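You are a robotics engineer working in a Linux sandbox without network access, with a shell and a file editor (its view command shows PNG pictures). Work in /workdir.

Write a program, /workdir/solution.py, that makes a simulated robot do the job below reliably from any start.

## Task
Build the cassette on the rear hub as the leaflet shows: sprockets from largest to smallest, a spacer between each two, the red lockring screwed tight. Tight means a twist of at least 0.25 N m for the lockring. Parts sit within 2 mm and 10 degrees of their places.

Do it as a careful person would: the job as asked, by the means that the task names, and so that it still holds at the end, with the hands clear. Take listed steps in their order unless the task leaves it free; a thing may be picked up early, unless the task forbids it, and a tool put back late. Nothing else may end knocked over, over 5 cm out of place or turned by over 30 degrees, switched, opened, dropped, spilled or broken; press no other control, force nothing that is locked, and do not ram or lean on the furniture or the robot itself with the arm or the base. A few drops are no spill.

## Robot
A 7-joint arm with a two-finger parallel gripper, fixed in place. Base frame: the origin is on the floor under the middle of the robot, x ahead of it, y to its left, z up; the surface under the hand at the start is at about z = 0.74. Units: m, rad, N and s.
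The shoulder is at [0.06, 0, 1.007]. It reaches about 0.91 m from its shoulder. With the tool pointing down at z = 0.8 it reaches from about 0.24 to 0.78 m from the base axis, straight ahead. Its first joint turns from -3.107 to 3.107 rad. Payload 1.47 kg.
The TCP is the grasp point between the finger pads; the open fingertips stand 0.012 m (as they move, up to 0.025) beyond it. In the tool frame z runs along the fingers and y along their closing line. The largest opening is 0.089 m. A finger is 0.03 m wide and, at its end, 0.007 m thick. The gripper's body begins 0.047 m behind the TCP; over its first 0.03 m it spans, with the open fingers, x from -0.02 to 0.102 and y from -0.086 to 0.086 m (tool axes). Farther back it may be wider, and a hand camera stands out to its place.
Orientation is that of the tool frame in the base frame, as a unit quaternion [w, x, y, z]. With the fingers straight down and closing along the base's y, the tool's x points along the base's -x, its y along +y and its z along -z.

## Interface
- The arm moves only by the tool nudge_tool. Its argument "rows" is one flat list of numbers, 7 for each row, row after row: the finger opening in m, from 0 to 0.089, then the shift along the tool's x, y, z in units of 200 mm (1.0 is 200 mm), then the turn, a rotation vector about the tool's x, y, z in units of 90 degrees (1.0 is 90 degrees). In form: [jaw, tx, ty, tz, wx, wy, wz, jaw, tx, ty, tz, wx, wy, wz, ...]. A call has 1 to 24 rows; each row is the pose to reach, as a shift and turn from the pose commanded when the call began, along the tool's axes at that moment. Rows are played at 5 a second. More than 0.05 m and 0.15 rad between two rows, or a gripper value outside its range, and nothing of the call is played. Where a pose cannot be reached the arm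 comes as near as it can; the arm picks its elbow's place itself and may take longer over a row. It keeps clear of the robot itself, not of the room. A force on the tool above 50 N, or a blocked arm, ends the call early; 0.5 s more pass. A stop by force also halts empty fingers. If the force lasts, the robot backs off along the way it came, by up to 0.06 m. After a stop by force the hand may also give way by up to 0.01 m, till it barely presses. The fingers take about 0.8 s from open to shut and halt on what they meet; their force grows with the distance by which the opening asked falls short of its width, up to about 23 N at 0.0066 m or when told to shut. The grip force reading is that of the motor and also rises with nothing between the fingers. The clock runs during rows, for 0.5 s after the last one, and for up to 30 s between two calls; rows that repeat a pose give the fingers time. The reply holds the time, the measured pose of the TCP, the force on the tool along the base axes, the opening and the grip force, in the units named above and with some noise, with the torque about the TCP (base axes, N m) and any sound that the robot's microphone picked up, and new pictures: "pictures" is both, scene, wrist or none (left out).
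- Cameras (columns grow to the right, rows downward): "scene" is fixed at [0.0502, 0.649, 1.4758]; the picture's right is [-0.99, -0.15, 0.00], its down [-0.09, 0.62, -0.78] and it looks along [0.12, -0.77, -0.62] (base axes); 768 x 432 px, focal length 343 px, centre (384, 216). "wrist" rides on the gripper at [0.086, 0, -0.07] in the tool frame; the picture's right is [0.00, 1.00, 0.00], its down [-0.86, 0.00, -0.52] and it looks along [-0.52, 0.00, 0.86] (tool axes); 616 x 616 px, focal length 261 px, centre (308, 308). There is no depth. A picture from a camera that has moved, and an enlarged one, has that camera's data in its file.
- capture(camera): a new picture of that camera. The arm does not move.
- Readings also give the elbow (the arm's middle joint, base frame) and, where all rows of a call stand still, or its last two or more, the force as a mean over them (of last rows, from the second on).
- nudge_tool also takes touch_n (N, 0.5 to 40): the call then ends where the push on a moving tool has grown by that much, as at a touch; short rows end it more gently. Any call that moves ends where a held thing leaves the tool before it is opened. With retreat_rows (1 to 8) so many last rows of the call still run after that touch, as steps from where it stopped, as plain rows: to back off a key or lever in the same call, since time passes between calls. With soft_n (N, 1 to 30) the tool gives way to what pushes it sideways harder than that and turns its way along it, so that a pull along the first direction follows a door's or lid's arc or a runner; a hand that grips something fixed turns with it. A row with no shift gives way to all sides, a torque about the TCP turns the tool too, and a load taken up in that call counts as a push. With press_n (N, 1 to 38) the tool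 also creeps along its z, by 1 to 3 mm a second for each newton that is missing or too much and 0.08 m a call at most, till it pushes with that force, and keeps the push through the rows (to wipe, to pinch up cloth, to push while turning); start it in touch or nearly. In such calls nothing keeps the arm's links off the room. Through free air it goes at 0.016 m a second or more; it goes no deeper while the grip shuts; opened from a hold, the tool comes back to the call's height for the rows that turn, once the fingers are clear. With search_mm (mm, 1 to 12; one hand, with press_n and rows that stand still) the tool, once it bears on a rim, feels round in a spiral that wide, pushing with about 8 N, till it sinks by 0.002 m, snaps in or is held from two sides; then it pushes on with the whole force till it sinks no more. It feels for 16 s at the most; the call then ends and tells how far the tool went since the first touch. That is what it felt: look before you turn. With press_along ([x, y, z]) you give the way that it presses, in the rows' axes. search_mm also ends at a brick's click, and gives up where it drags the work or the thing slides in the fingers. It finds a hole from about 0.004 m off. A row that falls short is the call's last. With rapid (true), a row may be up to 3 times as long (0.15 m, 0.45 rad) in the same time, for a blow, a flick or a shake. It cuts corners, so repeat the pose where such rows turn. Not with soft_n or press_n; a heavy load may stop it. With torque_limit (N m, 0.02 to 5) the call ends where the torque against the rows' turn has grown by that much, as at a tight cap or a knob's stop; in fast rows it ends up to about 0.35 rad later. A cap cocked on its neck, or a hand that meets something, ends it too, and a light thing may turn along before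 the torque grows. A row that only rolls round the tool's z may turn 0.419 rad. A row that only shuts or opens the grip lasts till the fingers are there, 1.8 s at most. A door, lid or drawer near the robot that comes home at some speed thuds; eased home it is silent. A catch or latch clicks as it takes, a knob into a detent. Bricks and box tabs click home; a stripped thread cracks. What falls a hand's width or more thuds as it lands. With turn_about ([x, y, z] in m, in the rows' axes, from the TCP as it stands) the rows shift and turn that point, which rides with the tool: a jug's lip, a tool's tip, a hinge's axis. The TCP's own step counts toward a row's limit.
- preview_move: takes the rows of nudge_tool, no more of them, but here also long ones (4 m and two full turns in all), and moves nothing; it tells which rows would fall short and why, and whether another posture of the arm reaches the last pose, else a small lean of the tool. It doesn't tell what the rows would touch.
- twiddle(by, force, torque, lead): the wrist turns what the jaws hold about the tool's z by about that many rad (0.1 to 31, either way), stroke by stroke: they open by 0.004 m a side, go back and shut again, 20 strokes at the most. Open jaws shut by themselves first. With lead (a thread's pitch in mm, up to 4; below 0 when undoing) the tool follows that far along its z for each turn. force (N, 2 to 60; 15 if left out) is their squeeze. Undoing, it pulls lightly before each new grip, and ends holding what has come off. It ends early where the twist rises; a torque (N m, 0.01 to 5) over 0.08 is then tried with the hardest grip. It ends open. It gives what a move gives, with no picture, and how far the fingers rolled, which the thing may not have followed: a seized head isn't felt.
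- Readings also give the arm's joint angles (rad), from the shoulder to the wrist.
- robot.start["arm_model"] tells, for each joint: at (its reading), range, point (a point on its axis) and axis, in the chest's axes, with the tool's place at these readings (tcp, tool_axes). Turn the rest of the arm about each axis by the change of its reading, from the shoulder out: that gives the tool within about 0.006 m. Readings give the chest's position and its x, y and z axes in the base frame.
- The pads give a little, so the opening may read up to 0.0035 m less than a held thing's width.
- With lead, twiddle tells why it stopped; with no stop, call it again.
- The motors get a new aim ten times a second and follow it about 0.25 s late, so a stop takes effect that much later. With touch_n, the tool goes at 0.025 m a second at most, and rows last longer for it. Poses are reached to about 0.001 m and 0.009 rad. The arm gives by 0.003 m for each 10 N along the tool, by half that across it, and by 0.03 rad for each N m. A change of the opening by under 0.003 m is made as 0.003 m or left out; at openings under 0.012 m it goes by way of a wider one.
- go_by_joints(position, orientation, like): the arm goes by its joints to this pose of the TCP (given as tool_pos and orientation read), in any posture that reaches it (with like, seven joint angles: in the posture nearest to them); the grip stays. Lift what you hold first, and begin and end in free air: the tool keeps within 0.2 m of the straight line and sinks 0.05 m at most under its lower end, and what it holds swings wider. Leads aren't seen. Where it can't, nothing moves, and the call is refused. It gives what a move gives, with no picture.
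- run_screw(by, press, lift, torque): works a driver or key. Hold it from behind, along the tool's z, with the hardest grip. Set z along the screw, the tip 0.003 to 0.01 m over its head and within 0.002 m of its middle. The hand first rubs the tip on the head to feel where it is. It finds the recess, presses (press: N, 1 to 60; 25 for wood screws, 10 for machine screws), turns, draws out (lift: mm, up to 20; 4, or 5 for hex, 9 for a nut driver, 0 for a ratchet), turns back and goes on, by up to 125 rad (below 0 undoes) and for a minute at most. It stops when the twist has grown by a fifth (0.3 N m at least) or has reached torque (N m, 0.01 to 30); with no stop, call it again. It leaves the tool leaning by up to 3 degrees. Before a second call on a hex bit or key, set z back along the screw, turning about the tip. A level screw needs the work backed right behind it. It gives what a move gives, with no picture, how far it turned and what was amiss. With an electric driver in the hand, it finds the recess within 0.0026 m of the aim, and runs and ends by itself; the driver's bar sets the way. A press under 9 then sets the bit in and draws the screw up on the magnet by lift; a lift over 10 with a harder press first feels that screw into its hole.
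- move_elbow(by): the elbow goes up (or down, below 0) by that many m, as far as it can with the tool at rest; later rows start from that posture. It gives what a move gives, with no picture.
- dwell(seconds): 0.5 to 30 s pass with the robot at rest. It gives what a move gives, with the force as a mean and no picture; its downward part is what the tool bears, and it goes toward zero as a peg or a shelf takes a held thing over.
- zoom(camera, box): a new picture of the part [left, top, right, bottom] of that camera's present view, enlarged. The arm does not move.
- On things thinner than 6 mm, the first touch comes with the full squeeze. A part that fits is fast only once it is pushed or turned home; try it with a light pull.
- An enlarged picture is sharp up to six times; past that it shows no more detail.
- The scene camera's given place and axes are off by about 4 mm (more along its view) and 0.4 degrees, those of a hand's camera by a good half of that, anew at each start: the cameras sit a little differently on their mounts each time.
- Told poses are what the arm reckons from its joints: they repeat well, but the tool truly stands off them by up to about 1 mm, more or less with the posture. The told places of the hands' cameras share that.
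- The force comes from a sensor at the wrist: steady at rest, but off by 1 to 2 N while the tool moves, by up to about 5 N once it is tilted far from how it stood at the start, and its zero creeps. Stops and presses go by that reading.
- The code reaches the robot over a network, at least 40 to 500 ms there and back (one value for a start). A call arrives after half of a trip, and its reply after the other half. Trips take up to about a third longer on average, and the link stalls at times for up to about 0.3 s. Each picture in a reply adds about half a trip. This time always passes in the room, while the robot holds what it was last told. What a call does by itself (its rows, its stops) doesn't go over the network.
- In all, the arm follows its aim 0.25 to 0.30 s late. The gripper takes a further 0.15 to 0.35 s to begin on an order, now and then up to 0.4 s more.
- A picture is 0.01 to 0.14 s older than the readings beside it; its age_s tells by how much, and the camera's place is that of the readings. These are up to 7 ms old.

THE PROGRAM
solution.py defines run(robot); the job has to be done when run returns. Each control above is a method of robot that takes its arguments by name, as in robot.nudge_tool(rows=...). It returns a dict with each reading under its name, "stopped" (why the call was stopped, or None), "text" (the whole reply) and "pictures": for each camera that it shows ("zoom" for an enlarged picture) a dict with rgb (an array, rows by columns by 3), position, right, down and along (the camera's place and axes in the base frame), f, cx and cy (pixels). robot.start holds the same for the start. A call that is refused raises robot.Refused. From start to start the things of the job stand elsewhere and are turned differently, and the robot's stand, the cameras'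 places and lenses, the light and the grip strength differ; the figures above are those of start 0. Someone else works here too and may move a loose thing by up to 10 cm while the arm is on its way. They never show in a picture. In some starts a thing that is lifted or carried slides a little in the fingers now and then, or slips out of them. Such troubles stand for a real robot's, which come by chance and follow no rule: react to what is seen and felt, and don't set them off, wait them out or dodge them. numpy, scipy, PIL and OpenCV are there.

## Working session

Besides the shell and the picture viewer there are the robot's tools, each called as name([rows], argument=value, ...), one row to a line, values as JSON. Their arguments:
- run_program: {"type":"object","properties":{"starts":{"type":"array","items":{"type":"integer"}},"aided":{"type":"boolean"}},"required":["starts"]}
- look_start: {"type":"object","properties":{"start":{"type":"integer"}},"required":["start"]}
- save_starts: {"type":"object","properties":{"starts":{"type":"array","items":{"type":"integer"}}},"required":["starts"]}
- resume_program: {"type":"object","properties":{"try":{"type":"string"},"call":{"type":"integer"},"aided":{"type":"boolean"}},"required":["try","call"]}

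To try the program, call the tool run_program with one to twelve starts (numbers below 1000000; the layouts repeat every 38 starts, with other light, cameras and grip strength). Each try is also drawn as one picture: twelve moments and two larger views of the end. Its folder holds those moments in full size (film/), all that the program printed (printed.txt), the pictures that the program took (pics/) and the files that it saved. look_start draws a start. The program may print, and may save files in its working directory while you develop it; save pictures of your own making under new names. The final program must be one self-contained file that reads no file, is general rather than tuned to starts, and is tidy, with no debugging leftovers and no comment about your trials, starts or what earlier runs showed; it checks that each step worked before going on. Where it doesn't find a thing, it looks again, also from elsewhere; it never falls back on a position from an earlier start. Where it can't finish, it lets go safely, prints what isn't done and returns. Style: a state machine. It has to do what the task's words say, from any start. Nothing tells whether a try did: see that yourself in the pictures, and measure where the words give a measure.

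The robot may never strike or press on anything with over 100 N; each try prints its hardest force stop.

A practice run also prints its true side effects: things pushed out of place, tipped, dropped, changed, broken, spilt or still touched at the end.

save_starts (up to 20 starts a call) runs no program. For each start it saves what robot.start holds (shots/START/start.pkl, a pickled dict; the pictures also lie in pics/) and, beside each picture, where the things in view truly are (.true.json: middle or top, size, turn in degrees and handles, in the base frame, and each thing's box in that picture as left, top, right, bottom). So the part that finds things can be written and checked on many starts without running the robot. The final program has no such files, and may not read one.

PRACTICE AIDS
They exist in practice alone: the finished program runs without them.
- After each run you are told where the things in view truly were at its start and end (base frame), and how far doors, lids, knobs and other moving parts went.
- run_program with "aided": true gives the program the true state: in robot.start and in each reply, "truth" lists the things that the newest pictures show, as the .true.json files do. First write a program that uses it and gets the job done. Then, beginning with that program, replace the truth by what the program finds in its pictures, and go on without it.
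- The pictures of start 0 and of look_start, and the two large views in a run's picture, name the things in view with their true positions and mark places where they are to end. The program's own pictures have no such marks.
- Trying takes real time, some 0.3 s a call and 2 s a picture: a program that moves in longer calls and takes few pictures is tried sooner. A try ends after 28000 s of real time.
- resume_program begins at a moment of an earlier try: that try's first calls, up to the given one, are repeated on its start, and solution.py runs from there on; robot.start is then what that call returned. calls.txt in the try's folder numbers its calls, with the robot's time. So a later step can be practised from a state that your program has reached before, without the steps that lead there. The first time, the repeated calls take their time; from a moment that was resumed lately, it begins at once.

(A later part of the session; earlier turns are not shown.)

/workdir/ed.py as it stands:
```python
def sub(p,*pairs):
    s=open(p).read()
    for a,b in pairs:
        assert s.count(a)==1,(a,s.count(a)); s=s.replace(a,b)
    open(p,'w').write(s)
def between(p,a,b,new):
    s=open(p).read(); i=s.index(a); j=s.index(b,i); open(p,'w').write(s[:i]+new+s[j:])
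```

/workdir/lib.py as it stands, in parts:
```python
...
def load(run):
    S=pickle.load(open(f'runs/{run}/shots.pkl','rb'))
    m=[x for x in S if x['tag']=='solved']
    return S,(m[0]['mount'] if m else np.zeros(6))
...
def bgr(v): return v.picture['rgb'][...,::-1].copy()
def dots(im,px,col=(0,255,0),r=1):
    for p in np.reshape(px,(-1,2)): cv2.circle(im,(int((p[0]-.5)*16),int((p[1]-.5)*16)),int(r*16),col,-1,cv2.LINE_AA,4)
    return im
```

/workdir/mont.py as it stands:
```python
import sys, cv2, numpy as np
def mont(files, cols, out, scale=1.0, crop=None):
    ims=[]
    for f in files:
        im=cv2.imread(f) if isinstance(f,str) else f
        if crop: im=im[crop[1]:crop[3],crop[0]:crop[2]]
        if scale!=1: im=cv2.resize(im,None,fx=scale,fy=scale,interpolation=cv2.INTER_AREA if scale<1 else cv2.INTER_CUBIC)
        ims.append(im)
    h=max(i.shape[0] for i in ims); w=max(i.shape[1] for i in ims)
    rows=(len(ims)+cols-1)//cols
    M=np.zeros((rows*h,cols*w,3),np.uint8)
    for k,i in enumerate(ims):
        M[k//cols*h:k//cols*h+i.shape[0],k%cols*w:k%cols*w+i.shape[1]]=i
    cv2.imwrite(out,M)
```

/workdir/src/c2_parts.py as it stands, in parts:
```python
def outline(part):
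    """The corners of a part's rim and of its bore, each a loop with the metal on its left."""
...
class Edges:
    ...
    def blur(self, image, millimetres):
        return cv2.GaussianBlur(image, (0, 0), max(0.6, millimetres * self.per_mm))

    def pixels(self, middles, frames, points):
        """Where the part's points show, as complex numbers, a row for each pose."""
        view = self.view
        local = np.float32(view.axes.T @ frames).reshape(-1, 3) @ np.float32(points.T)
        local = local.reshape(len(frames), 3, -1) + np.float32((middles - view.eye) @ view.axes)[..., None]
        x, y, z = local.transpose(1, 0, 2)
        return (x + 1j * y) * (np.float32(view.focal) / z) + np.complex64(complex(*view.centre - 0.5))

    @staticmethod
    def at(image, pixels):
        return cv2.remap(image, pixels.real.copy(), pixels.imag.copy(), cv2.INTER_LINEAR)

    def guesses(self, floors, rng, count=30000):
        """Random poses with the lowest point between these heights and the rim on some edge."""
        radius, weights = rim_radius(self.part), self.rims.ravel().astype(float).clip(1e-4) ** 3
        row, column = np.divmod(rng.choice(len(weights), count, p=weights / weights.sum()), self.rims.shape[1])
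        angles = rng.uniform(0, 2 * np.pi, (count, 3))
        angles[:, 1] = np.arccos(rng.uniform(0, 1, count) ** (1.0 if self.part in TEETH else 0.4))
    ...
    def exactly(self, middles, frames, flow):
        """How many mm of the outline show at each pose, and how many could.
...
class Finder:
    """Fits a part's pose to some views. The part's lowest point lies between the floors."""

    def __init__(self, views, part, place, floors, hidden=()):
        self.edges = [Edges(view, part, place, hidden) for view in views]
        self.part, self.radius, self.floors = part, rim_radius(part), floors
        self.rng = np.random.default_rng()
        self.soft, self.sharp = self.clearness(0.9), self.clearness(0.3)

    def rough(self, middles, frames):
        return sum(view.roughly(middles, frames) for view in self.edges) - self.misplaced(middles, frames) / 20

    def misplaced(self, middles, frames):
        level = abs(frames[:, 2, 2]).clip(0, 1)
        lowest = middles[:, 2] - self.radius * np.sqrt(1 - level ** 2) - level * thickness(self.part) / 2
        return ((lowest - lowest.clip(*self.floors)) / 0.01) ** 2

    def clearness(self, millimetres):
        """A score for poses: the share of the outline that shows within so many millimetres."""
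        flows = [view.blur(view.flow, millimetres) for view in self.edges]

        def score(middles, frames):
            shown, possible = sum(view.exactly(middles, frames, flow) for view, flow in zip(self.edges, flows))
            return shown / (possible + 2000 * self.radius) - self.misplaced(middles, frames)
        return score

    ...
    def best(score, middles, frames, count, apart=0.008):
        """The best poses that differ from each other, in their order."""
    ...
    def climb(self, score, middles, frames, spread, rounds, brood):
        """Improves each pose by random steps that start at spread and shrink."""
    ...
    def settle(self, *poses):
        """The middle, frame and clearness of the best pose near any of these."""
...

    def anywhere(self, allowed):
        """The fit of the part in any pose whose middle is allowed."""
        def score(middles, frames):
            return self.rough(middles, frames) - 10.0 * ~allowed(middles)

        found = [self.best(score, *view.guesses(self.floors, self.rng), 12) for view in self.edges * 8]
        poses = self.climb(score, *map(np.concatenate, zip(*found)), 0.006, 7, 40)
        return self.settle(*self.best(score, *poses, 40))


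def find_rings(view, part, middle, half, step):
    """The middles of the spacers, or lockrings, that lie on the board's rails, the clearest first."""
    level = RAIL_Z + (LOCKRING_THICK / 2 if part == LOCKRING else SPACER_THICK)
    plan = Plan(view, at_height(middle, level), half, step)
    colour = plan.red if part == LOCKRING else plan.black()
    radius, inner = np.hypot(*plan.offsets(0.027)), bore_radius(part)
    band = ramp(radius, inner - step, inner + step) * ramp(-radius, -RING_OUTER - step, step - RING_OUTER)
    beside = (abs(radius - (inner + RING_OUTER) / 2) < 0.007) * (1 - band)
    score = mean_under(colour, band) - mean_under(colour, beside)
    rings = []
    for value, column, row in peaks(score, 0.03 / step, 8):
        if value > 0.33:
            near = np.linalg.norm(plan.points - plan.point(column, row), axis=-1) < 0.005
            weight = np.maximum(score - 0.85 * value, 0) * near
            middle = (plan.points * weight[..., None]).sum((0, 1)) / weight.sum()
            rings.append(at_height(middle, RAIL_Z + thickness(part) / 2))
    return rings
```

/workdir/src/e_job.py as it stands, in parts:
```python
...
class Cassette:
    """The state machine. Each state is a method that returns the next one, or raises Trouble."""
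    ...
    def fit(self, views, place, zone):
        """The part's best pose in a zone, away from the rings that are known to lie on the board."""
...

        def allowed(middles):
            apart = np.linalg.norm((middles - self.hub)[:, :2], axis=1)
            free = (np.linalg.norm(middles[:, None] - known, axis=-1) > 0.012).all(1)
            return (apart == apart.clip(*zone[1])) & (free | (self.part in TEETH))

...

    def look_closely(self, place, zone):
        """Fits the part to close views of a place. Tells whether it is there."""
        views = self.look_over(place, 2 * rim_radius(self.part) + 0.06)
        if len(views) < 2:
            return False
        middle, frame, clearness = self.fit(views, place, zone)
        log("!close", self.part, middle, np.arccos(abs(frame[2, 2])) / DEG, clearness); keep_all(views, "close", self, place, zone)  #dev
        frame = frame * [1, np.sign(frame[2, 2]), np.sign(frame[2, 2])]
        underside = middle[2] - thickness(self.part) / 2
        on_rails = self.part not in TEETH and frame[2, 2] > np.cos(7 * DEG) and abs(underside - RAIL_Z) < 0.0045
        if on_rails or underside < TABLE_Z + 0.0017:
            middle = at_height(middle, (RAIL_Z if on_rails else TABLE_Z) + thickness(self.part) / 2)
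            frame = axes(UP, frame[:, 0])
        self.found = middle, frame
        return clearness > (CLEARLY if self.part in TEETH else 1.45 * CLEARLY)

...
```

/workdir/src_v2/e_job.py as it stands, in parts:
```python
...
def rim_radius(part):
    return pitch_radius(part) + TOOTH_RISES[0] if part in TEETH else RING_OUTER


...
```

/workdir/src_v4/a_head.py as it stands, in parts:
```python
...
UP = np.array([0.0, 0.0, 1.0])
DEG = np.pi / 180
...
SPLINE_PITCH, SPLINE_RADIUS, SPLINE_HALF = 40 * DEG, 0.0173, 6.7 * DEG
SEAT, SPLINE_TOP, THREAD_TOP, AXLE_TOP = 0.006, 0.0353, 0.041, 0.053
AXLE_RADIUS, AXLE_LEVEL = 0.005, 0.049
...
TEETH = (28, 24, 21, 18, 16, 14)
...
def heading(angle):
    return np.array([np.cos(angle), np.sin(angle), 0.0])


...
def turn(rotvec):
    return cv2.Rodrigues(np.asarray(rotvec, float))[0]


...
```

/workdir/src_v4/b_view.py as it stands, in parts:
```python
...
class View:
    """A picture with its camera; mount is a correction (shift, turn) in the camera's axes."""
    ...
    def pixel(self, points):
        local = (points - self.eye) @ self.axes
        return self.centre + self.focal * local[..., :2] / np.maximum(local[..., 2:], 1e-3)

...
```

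```bash
cd /workdir; cat t13.py; cat src/dev.py src/dev_hooks.py src/dev_inject.py; cat build.py; ps aux | grep t13 | head
```

```text
from lib import *
from multiprocessing import Pool
cv2.setNumThreads(1)
def cases(pattern):
    out=[]
    for d in sorted(glob.glob(f'runs/{pattern}_start*')):
        S=pickle.load(open(d+'/shots.pkl','rb'))
        for i,x in enumerate(S):
            if x['tag'].endswith('set') and x['part'] not in TEETH and np.ndim(x['floors'][1]):
                if S[i-1]['tag']!='zoom' or S[i-2]['tag']=='zoom' and x['n']>1 and S[i-2]['call']==S[i-1]['call']-1: continue
                x=dict(x,run=d[5:],pics=[z['pic'] for z in S[:i] if z['tag']=='zoom'][-x['n']:]); out.append(x)
    return out
def job_of(x):
    J=Cassette.__new__(Cassette); J.hub,J.top,J.done,J.rings=x['hub'],x['top'],x['done'],x['rings']; return J
def fit(x):
    V=[View(p,x['mount']) for p in x['pics']]; t0=time.time(); m,F,v=job_of(x).fit(V,x['place'],x['floors']); return m,F,v,time.time()-t0
def draw(x,m,F):
    ims=[]
    for p in x['pics']:
        w=View(p,x['mount']); im=bgr(w)
        for l in outline(x['part']): dots(im,w.pixel(m+l@F.T),r=1.2)
        for c,t in x['true']: dots(im,w.pixel(np.array(c)),(0,0,255),3)
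        im=cv2.resize(im[80:-80,80:-80],(300,300),interpolation=cv2.INTER_AREA); cv2.putText(im,f"{x['run'][9:]} {x['call']}",(4,16),0,.55,(0,255,0),2); ims.append(im)
    return ims+[np.zeros((300,300,3),np.uint8)]*(3-len(ims))
if __name__=='__main__':
    C=[x for x in cases(sys.argv[1]) if (x['floors'][1][0]==0)==(sys.argv[2]=='hub')]
    with Pool(2) as p: R=p.map(fit,C)
    ims=[]
    for x,(m,F,v,t) in zip(C,R):
        T=[(np.array(c),min(a,180-a)) for c,a in x['true'] if np.linalg.norm(np.array(c)-x['place'])<(.25 if x['tag'][0]=='w' and sys.argv[2]!='hub' else .08) and (c[2]>.8)==(sys.argv[2]=='hub')]
        c,a=min(T,key=lambda t:np.linalg.norm(t[0]-m)) if T else (None,None); bad=c is not None and np.linalg.norm(c-m)>.004
        print(x['run'][9:],x['call'],x['tag'][0],x['part'][0],x['done'],'score %.2f'%v,'none' if c is None else 'rel %s err %.1f tilt %.0f (%d)'%(np.round((c-x['hub'])*1e3),np.linalg.norm(c-m)*1e3,np.arccos(abs(F[2,2]))/DEG,a),'BAD'*bool(bad),'%.0fs'%t)
        if bad or c is None and v>.3: ims+=draw(x,m,F)
    if ims: mont(ims[:24],6,'v/m.png')


import pickle
np.set_printoptions(precision=4,suppress=True,linewidth=170)
SHOTS=[]; LOG=open('log.txt','w'); CALLS=[0]; SNAP=True
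def log(*a): print('[%d]'%CALLS[0],*[round(float(x),4) if isinstance(x,float) else x for x in a],file=LOG,flush=True)
def keep(v,tag,**kw):
    SHOTS.append(dict(tag=tag,pic=dict(v.picture),**kw)); return v
TRUE=[]; NAMES={28:'twenty-e',24:'twenty-f',21:'twenty-o',18:'eighteen',16:'sixteen',14:'fourteen',SPACER:'sprocket spacer',LOCKRING:'lockring'}
def truth_of(job):
    TRUE.clear()
    if 'truth' not in job.robot.start: return
    job.robot.capture(camera='scene')
    log('!true',loose(job))
def loose(job):
    T={tuple(np.round(t['centre'],3)):t for t in TRUE if t['name'].startswith(NAMES[job.part])}.values()
    return [(t['centre'],t['tilt']) for t in T if not any(np.linalg.norm(np.array(t['centre'])-r)<.006 for r in job.rings.get(job.part,[])) and not (job.part==SPACER and np.linalg.norm((np.array(t['centre'])-job.hub)[:2])<.003 and t['centre'][2]<job.hub[2]+job.top)]
def keep_all(views,tag,job,place,floors): SHOTS.append(dict(tag=tag+'set',call=CALLS[0],n=len(views),part=job.part,place=place,floors=floors,hub=job.hub,mount=job.arm.mount,true=loose(job),done=job.done,top=job.top,rings={k:list(v) for k,v in job.rings.items()},rack=(job.rack,job.rack_yaw),board=(job.board,job.rails)))
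def snap(arm,point,tag):
    if SNAP: keep(arm.zoom(point,0.14),tag); log('snap',tag)
class Spy:
    """dev"""
    def __init__(s,r): s.r=r; s.start=r.start; s.Refused=r.Refused; s.f=open('trace.txt','w')
    def __getattr__(s,n):
        def call(**kw):
            CALLS[0]+=1
            try: r=getattr(s.r,n)(**kw)
            except Exception as e: print(CALLS[0],n,'REFUSED',e,file=s.f,flush=True); raise
            TRUE.extend(r.get('truth',[]) if r.get('pictures') else [])
            rows=kw.get('rows'); o={k:v for k,v in kw.items() if k not in('rows','like','orientation','position','box')}
            print(CALLS[0],n,o,(len(rows)//7,np.round(np.array(rows[-7:])*[1e3,200,200,200,90,90,90],1).tolist()) if rows else '','->',r.get('t'),r.get('tool_pos'),'F',r.get('mean force',r.get('wrist_force')),'T',r.get('wrist_torque'),'w',r.get('gripper_width'),'J',r.get('joint angles') if n=='go_by_joints' else '',r.get('stopped') or '',r.get('sound') or r.get('sounds') or r.get('heard') or '',file=s.f,flush=True)
            for k,p in r.get('pictures',{}).items(): SHOTS.append(dict(tag=n,call=CALLS[0],pic=dict(p)))
            return r
        return call
def truth(robot,name=''):
    r=robot.capture(camera='wrist'); T=r.get('truth',[])
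    return [(t['name'][:12],t['centre'],t['yaw'],t['tilt']) for t in T if name in t['name']]
STATES={}
def checkpoint(job):
    import copy
    st={k:copy.deepcopy(v) for k,v in job.__dict__.items() if k not in('robot','arm')}; st['mount']=job.arm.mount; st['start']=job.robot.start
    STATES[CALLS[0]]=st; pickle.dump(STATES,open('states.pkl','wb'))
def restore(robot,path,call=None):
    st=pickle.load(open(path,'rb')); st=st if call is None else st[max(k for k in st if k<=call)]
    start=st.pop('start'); start.update({k:v for k,v in robot.start.items() if k not in('pictures',)}); robot.start=start
    J=Cassette(robot); J.arm.mount=st.pop('mount'); J.__dict__.update(st); return J
def in_hand(job):
    if 'truth' not in job.robot.start or job.part in TEETH: return
    a=job.arm; p=a.position+a.axes@job.grip[0]
    T=[t for t in job.robot.capture(camera='wrist').get('truth',[]) if t['name'].startswith(NAMES[job.part])]
    if not T: return log('!inhand none')
    t=min(T,key=lambda t:np.linalg.norm(t['centre']-p)); log('!inhand',np.round(a.axes.T@(t['centre']-p)*1e3,1),t['tilt'])
_run=run
def run(robot):
    import traceback
    try: _run(Spy(robot))
    except Exception as e: log('EXC',[(f.name,f.lineno) for f in traceback.extract_tb(e.__traceback__)][2:],repr(e)); print('EXC',repr(e))
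    finally: pickle.dump(SHOTS,open('shots.pkl','wb'))

# injected drops
RNG=np.random.default_rng(); PLAN={}; RATE=(0.0,0.85); RANGE=((.05,2.15),(0.6,4.0))
def _drop(arm):
    arm.set_jaw(min(arm.width+.012,.089)); arm.set_jaw(0.0); log('!DROP',PLAN['u'],arm.position); PLAN['u']=None
    raise Trouble('it slipped out of the fingers (test)')
_hold=Cassette.hold
def hold(self,*a):
    _hold(self,*a); first=PLAN.get('done')!=self.done; PLAN['done']=self.done; ring=self.part not in TEETH
    PLAN['u']=RNG.uniform(*RANGE[ring]) if first and RNG.random()<RATE[ring] else None
Cassette.hold=hold
_rise=Arm.rise
def rise(self,z):
    u=PLAN.get('u')
    if self.holding and u is not None and u<=1: _rise(self,self.aim[2]+u*(z-self.aim[2])); _drop(self)
    _rise(self,z)
Arm.rise=rise
_travel=Arm.travel
def travel(self,p,t):
    u=PLAN.get('u')
    if self.holding and u is not None and u<3.4:
        j=self.linkage.posture(p,t)
        if u<2 and j is not None: p,t=self.linkage.forward(self.joints+(u-1)*(j-self.joints))[:2]
        _travel(self,p,t)
        if u>2: self.go(p+RNG.uniform(0,.012)*heading(RNG.uniform(0,7))-UP*RNG.uniform(.01,.04))
        _drop(self)
    _travel(self,p,t)
Arm.travel=travel
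_centre=Cassette.centre_on_axle
def centre_on_axle(self,*a):
    if self.part not in TEETH and PLAN.get('u') is not None:
        r=_centre(self,*a); d=RNG.uniform(.001,.003); self.shift_grip(d*heading(RNG.uniform(0,7))); self.arm.go(*self.over_hub(a[0])); log('!OFFSET',d)
        PLAN['u']=None; PLAN['skip']=True; return r
    if PLAN.pop('skip',None) and self.part not in TEETH and self.arm.holding and PLAN.get('same')==self.taken[1][0]: return True
    return _centre(self,*a)
def centre2(self,*a):
    r=centre_on_axle(self,*a); PLAN['same']=self.taken[1][0]; return r
Cassette.centre_on_axle=centre2
_after=Cassette.after
def after(self,trouble):
    nxt=_after(self,trouble)
    if (self.setbacks>=9 or 'not in sight' in str(trouble) and self.setbacks>=3) and not self.arm.holding:
        truth_of(self); log('!GIVEUP',self.part); self.back_off(); return None
    return nxt
Cassette.after=after
import sys,glob
# build.py exp  -> src pieces + dev + exp.py ; build.py final -> only src pieces
mode=sys.argv[1] if len(sys.argv)>1 else 'exp'
parts=sorted(p for p in glob.glob('src/*.py') if 'dev' not in p)
if mode=='exp': parts=[p for p in parts if not p.startswith('src/z')]+['src/dev.py',sys.argv[2] if len(sys.argv)>2 else 'exp.py','src/dev_hooks.py']
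elif mode=='inj': parts=parts+['src/dev.py','src/dev_inject.py','src/dev_hooks.py']
elif mode=='dev': parts=parts+['src/dev.py','src/dev_hooks.py']
txt=''.join(open(p).read() for p in parts)
if mode=='final': txt=''.join(l for l in txt.splitlines(True) if not l.rstrip().endswith('#dev'))
open('solution.py','w').write(txt.rstrip()+'\n')
compile(txt,'solution.py','exec'); print(mode,len(txt.splitlines()),'lines')
agent    11653  0.0  0.0   4320  2664 ?        S    15:29   0:00 grep t13
```

```bash
cd /workdir; kill -- -$(cat /tmp/bash_jobs.1000/8d9f02127e98/pid); sleep 1; free -m; du -sh runs/052_start*/shots.pkl; cat lib.py; cat ed.py
```

```text
               total        used        free      shared  buff/cache   available
Mem:            3984         283        3786          13          77        3700
Swap:              0           0           0
93M	runs/052_start118/shots.pkl
182M	runs/052_start120/shots.pkl
38M	runs/052_start125/shots.pkl
39M	runs/052_start126/shots.pkl
180M	runs/052_start128/shots.pkl
110M	runs/052_start135/shots.pkl
import pickle,glob,sys,time
exec(''.join(open(p).read() for p in sorted(glob.glob('/workdir/src/*.py')) if 'dev' not in p and not p.startswith('/workdir/src/z')))
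from mont import mont
np.set_printoptions(precision=4,suppress=True,linewidth=170)
def load(run):
    S=pickle.load(open(f'runs/{run}/shots.pkl','rb'))
    m=[x for x in S if x['tag']=='solved']
    return S,(m[0]['mount'] if m else np.zeros(6))
def rectv(v,c,ex,ey,hx,hy,res):
    X,Y=np.meshgrid(np.arange(-hx,hx,res),np.arange(hy,-hy,-res))
    return np.clip(v.warp(c+X[...,None]*ex+Y[...,None]*ey),0,255).astype(np.uint8)[...,::-1].copy()
def bgr(v): return v.picture['rgb'][...,::-1].copy()
def dots(im,px,col=(0,255,0),r=1):
    for p in np.reshape(px,(-1,2)): cv2.circle(im,(int((p[0]-.5)*16),int((p[1]-.5)*16)),int(r*16),col,-1,cv2.LINE_AA,4)
    return im
def sub(p,*pairs):
    s=open(p).read()
    for a,b in pairs:
        assert s.count(a)==1,(a,s.count(a)); s=s.replace(a,b)
    open(p,'w').write(s)
def between(p,a,b,new):
    s=open(p).read(); i=s.index(a); j=s.index(b,i); open(p,'w').write(s[:i]+new+s[j:])
```

```bash
cd /workdir; cat > t13.py <<'EOF'
# t13.py make RUN | t13.py hub|table [filter] : re-fits stored ring views against truth
from lib import *
from multiprocessing import Pool
import os
cv2.setNumThreads(1)
def make(pattern):
    os.makedirs('cases',exist_ok=True)
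    for d in sorted(glob.glob(f'runs/{pattern}_start*')):
        S=pickle.load(open(d+'/shots.pkl','rb'))
        for i,x in enumerate(S):
            if x['tag'].endswith('set') and x['part'] not in TEETH and np.ndim(x['floors'][1]):
                if S[i-1]['tag']!='zoom' or S[i-2]['tag']=='zoom' and x['n']>1 and S[i-2]['call']==S[i-1]['call']-1: continue
                x=dict(x,run=d[5:],pics=[z['pic'] for z in S[:i] if z['tag']=='zoom'][-x['n']:])
                hub=x['floors'][1][0]==0
                x['T']=[(np.array(c),min(a,180-a)) for c,a in x['true'] if np.linalg.norm(np.array(c)-x['place'])<(.25 if x['tag'][0]=='w' and not hub else .08) and (c[2]>.8)==hub]
                pickle.dump(x,open(f"cases/{'hub' if hub else 'table'}_{'pos' if x['T'] else 'neg'}_{x['tag'][0]}_{x['run']}_{x['call']:04d}.pkl",'wb'))
def job_of(x):
    J=Cassette.__new__(Cassette); J.hub,J.top,J.done,J.rings=x['hub'],x['top'],x['done'],x['rings']; (J.rack,J.rack_yaw),(J.board,J.rails)=x['rack'],x['board']; return J
def draw(x,m,F):
    ims=[]
    for p in x['pics']:
        w=View(p,x['mount']); im=bgr(w)
        for l in outline(x['part']): dots(im,w.pixel(m+l@F.T),r=1.2)
        for c,t in x['true']: dots(im,w.pixel(np.array(c)),(0,0,255),3)
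        c=np.clip(w.pixel(x['T'][0][0] if x['T'] else m),150,466).astype(int)
        im=im[c[1]-150:c[1]+150,c[0]-150:c[0]+150].copy() if x['tag'][0]=='w' else cv2.resize(im[80:-80,80:-80],(300,300),interpolation=cv2.INTER_AREA)
        cv2.putText(im,f"{x['run'][9:]} {x['call']}",(4,16),0,.55,(0,255,0),2); ims.append(im)
    return ims+[np.zeros((300,300,3),np.uint8)]*(3-len(ims))
def work(f):
    x=pickle.load(open(f,'rb')); V=[View(p,x['mount']) for p in x['pics']]; t0=time.time(); m,F,v=job_of(x).fit(V,x['place'],x['floors']); t=time.time()-t0
    c,a=min(x['T'],key=lambda t:np.linalg.norm(t[0]-m)) if x['T'] else (None,None); tilt=np.arccos(abs(F[2,2]))/DEG
    bad=c is not None and (np.linalg.norm(c-m)>(.004 if x['tag'][0]=='c' else .012) or x['tag'][0]=='c' and abs(tilt-a)>6)
    s=' '.join(map(str,(x['run'][2:].replace('_start','/'),x['call'],x['tag'][0],x['part'][0],x['done'],'%.2f'%v,'none %s'%np.round((m-x['hub'])*1e3) if c is None else 'rel %s err %.1f tilt %.0f (%d)'%(np.round((c-x['hub'])*1e3),np.linalg.norm(c-m)*1e3,tilt,a),'BAD'*bool(bad),'%.0fs'%t)))
    return s,bad,c is None,v,draw(x,m,F) if bad or c is None and v>.3 else []
if __name__=='__main__':
    if sys.argv[1]=='make': make(sys.argv[2]); sys.exit()
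    with Pool(2) as p: R=p.map(work,sorted(glob.glob(f'cases/{sys.argv[1]}*.pkl')),1)
    for s,bad,neg,v,_ in R:
        if bad or neg and v>.25 or len(sys.argv)>2: print(s)
    print('pos',sum(not r[2] for r in R),'bad',sum(r[1] for r in R),'good scores',np.sort([r[3] for r in R if not r[1] and not r[2]]).round(2)[:12],'neg top',np.sort([r[3] for r in R if r[2]])[::-1].round(2)[:8])
    ims=sum((r[4] for r in R),[])
    if ims: mont(ims[:24],6,'v/m.png')
EOF
python3 - <<'EOF'
from ed import *
p='src/c2_parts.py'
sub(p,("""        self.rng = np.random.default_rng()
        self.soft, self.sharp = self.clearness(0.9), self.clearness(0.3)
""","""        self.rng = np.random.default_rng()
        self.flows = {size: [view.blur(view.flow, size) for view in self.edges] for size in (0.9, 0.3)}
"""))
between(p,"    def clearness(self, millimetres):","    @staticmethod\n    def best",'''    def soft(self, middles, frames, millimetres=0.9):
        """A score for poses: the share of the outline that shows within so many millimetres."""
        shown, possible = sum(view.exactly(middles, frames, flow)
                              for view, flow in zip(self.edges, self.flows[millimetres]))
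        return shown / (possible + 2000 * self.radius) - self.misplaced(middles, frames)

    def sharp(self, middles, frames):
        return self.soft(middles, frames, 0.3)

''')
EOF
python3 t13.py make 052; ls cases | cut -d_ -f1-3 | sort | uniq -c; time python3 t13.py hub v
```

```text
     15 hub_neg_w
      6 hub_pos_c
     11 hub_pos_w
     31 table_neg_c
     16 table_neg_w
     17 table_pos_c
     20 table_pos_w
2/120 72 w s 1 0.22 none [67. -5. 40.]  4s
2/120 171 w s 3 0.22 none [70. -4. 36.]  4s
2/120 323 w s 5 0.23 none [69.  9. 33.]  4s
2/120 497 w s 7 0.21 none [-30. -54.  25.]  5s
2/120 568 w s 7 0.22 none [ 9. 60. 25.]  5s
2/125 162 w s 3 0.17 none [  8. -55.  27.]  4s
2/128 144 w s 3 0.13 none [-57. -22.  48.]  7s
2/128 758 w s 7 0.17 none [ 25. -56.  25.]  7s
2/128 790 w s 7 0.19 none [-20. -63.  29.]  8s
2/128 938 w s 9 0.15 none [-47. -39.  17.]  8s
2/128 1005 w s 9 0.15 none [-33. -46.  50.]  8s
2/128 1062 w s 9 0.17 none [-52. -21.  55.]  8s
2/135 77 w s 1 0.15 none [-56.  25.  28.]  7s
2/135 203 w s 3 0.18 none [ -5. -65.  28.]  8s
2/135 518 w s 5 0.14 none [ 28. -52.  24.]  6s
2/118 246 c s 1 0.71 rel [ 0.  1. 44.] err 1.5 tilt 3 (2)  7s
2/118 428 c s 1 0.68 rel [44. 12.  9.] err 0.4 tilt 1 (0)  8s
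2/126 245 c s 1 0.31 rel [-3.  6. 34.] err 5.8 tilt 38 (46) BAD 4s
2/128 416 c s 5 0.70 rel [-0. -0. 45.] err 1.4 tilt 4 (2)  8s
2/128 493 c s 5 0.69 rel [-0.  1. 45.] err 1.2 tilt 0 (0)  8s
2/128 558 c s 5 0.69 rel [ 1.  1. 45.] err 0.8 tilt 2 (0)  8s
2/118 85 w s 1 0.13 rel [ 3. -5. 33.] err 52.8 tilt 80 (45) BAD 8s
2/118 240 w s 1 0.74 rel [ 0.  1. 44.] err 1.7 tilt 3 (2)  8s
2/118 306 w s 1 0.12 rel [-1. -6. 33.] err 55.3 tilt 80 (46) BAD 7s
2/118 422 w s 1 0.69 rel [44. 12.  9.] err 0.6 tilt 1 (0)  7s
2/126 100 w s 1 0.19 rel [-5.  4. 34.] err 60.2 tilt 81 (46) BAD 5s
2/126 241 w s 1 0.36 rel [-11.  16.  28.] err 7.1 tilt 59 (64)  4s
2/128 265 w s 5 0.17 rel [ 1. -7. 35.] err 62.6 tilt 75 (44) BAD 8s
2/128 410 w s 5 0.49 rel [-0. -0. 45.] err 8.2 tilt 24 (2)  8s
2/128 487 w s 5 0.72 rel [-0.  1. 45.] err 1.2 tilt 1 (0)  7s
2/128 552 w s 5 0.72 rel [ 1.  1. 45.] err 0.8 tilt 2 (0)  7s
2/135 330 w s 5 0.20 rel [-6.  2. 35.] err 65.5 tilt 56 (41) BAD 5s
pos 17 bad 6 good scores [0.36 0.49 0.68 0.69 0.69 0.69 0.7  0.71 0.72 0.72 0.74] neg top [0.23 0.22 0.22 0.22 0.21 0.19 0.18 0.17]
real	1m46.964s
user	3m27.201s
sys	0m0.699s
```

View /workdir/v/m.png

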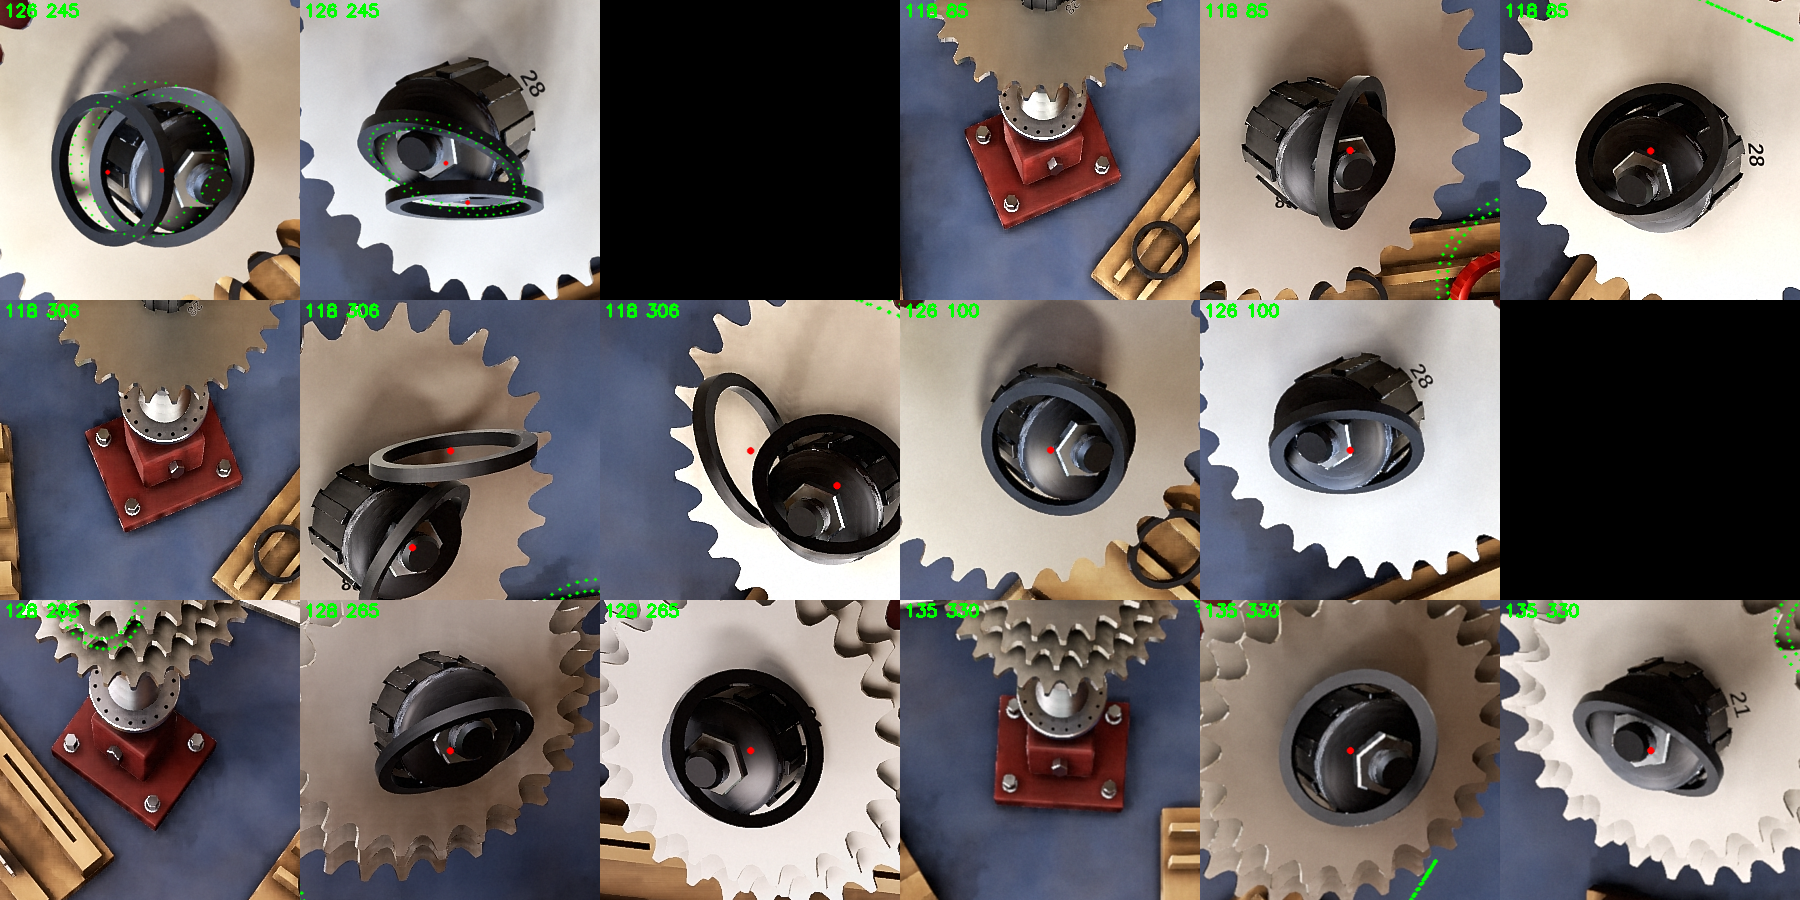

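```bash
cd /workdir; python3 - <<'EOF'
from ed import *
p='src/c2_parts.py'
sub(p,('''    """Fits a part's pose to some views. The part's lowest point lies between the floors."""

    def __init__(self, views, part, place, floors, hidden=()):''','''    """Fits a part's pose to some views. The part's lowest point lies between the floors,
    and barred tells which places its middle cannot have."""

    def __init__(self, views, part, place, floors, hidden=(), barred=lambda middles: 0.0):'''),
("self.part, self.radius, self.floors = part, rim_radius(part), floors","self.part, self.radius, self.floors, self.barred = part, rim_radius(part), floors, barred"),
("return ((lowest - lowest.clip(*self.floors)) / 0.01) ** 2","return ((lowest - lowest.clip(*self.floors)) / 0.01) ** 2 + 100.0 * self.barred(middles)"))
between(p,"    def anywhere(self, allowed):","def find_rings",'''    def anywhere(self, *likely):
        """The fit of the part in any pose. Some likely poses may be given."""
        found = [self.best(self.rough, *view.guesses(self.floors, self.rng), 12) for view in self.edges * 8]
        poses = self.climb(self.rough, *map(np.concatenate, zip(*found)), 0.006, 7, 40)
        return self.settle(*map(np.concatenate, zip(self.best(self.rough, *poses, 40), *likely)))


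''')
p='src/e_job.py'
between(p,"        def allowed(middles):","    def look_closely",'''        def barred(middles):
            apart = np.linalg.norm((middles - self.hub)[:, :2], axis=1)
            taken = (np.linalg.norm(middles[:, None] - known, axis=-1) < 0.012).any(1)
            return (apart != apart.clip(*zone[1])) | (taken & (self.part not in TEETH))

        sections = ((self.top, SPLINE_RADIUS), (THREAD_TOP, SPLINE_RADIUS), (AXLE_TOP, AXLE_RADIUS))
        body = [self.hub + UP * height + (radius + 0.0008) * heading(angle)
                for height, radius in sections for angle in np.arange(0, 360, 15) * DEG]
        hanging = [(self.hub + UP * (0.045 - 0.014 * tilt) + 0.008 * tilt * heading(angle),
                    turn(tilt * heading(angle + np.pi / 2)))
                   for tilt, count in ((0.0, 1), (0.25, 6), (0.5, 12), (0.78, 24))
                   for angle in np.arange(count) * 2 * np.pi / count]
        likely = [] if zone[1][0] else [map(np.array, zip(*hanging))]
        return Finder(views, self.part, place, zone[0], np.array(body), barred).anywhere(*likely)

''')
EOF
time python3 t13.py hub_pos v; time python3 t13.py table_pos
```

```text
2/118 246 c s 1 0.71 rel [ 0.  1. 44.] err 1.6 tilt 3 (2)  8s
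2/118 428 c s 1 0.68 rel [44. 12.  9.] err 0.4 tilt 1 (0)  8s
2/126 245 c s 1 0.43 rel [-3.  6. 34.] err 1.0 tilt 42 (46)  5s
2/128 416 c s 5 0.70 rel [-0. -0. 45.] err 1.6 tilt 4 (2)  8s
2/128 493 c s 5 0.69 rel [-0.  1. 45.] err 1.1 tilt 1 (0)  9s
2/128 558 c s 5 0.70 rel [ 1.  1. 45.] err 0.9 tilt 2 (0)  8s
2/118 85 w s 1 0.54 rel [ 3. -5. 33.] err 1.6 tilt 45 (45)  9s
2/118 240 w s 1 0.74 rel [ 0.  1. 44.] err 1.8 tilt 4 (2)  8s
2/118 306 w s 1 0.52 rel [-1. -6. 33.] err 0.9 tilt 41 (46)  9s
2/118 422 w s 1 0.69 rel [44. 12.  9.] err 0.5 tilt 1 (0)  9s
2/126 100 w s 1 0.60 rel [-5.  4. 34.] err 0.6 tilt 45 (46)  5s
2/126 241 w s 1 0.45 rel [-3.  6. 34.] err 0.7 tilt 42 (46)  5s
2/128 265 w s 5 0.64 rel [ 1. -7. 35.] err 0.5 tilt 44 (44)  9s
2/128 410 w s 5 0.71 rel [-0. -0. 45.] err 1.5 tilt 5 (2)  9s
2/128 487 w s 5 0.72 rel [-0.  1. 45.] err 1.4 tilt 1 (0)  9s
2/128 552 w s 5 0.72 rel [ 1.  1. 45.] err 0.6 tilt 1 (0)  9s
2/135 330 w s 5 0.48 rel [-6.  2. 35.] err 0.8 tilt 43 (41)  6s
pos 17 bad 0 good scores [0.43 0.45 0.48 0.52 0.54 0.6  0.64 0.68 0.69 0.69 0.7  0.7 ] neg top []
2/120 80 c s 1 0.53 rel [-111. -286.  -94.] err 2.3 tilt 15 (0) BAD 4s
2/120 230 c s 3 0.41 rel [-138. -218.  -94.] err 77.6 tilt 41 (0) BAD 4s
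2/120 505 c s 7 0.30 rel [  48.  -86. -111.] err 20.9 tilt 64 (0) BAD 4s
2/120 584 c s 7 0.18 rel [  48.  -86. -111.] err 66.7 tilt 70 (0) BAD 4s
2/126 108 c s 1 0.33 rel [ -30. -220.  -93.] err 78.6 tilt 12 (0) BAD 4s
2/128 1040 c s 9 0.51 rel [ 114.  -13. -110.] err 5.1 tilt 17 (0) BAD 4s
2/135 91 c s 1 0.34 rel [  88. -180.  -90.] err 15.6 tilt 20 (0) BAD 4s
2/120 76 w s 1 0.19 rel [-111. -286.  -94.] err 265.9 tilt 20 (0) BAD 5s
2/120 175 w s 3 0.21 rel [-138. -218.  -94.] err 229.4 tilt 58 (0) BAD 4s
2/120 327 w s 5 0.19 rel [-133. -222.  -94.] err 241.0 tilt 23 (0) BAD 4s
2/120 501 w s 7 0.20 rel [  48.  -86. -111.] err 53.4 tilt 11 (0) BAD 5s
2/120 509 w s 7 0.16 rel [  48.  -86. -111.] err 165.5 tilt 80 (0) BAD 4s
2/120 572 w s 7 0.16 rel [  48.  -86. -111.] err 262.9 tilt 40 (0) BAD 4s
2/120 580 w s 7 0.20 rel [  48.  -86. -111.] err 57.1 tilt 11 (0) BAD 4s
2/126 104 w s 1 0.37 rel [ -30. -220.  -93.] err 78.2 tilt 13 (0) BAD 4s
2/128 952 w s 9 0.13 rel [ 114.  -13. -110.] err 200.5 tilt 81 (0) BAD 6s
2/128 1011 w s 9 0.16 rel [ 114.  -13. -110.] err 196.2 tilt 32 (0) BAD 7s
2/135 81 w s 1 0.12 rel [  88. -180.  -90.] err 34.5 tilt 69 (0) BAD 4s
2/135 207 w s 3 0.25 rel [  44. -238.  -93.] err 111.6 tilt 11 (0) BAD 4s
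2/135 336 w s 5 0.19 rel [  45. -240.  -93.] err 70.2 tilt 11 (0) BAD 8s
2/135 346 w s 5 0.15 rel [  45. -240.  -93.] err 100.6 tilt 27 (0) BAD 5s
pos 37 bad 21 good scores [0.35 0.38 0.38 0.47 0.54 0.59 0.6  0.61 0.61 0.61 0.63 0.63] neg top []
real	1m8.276s
user	2m11.358s
sys	0m1.810s

real	1m28.062s
user	2m51.190s
sys	0m0.514s
```

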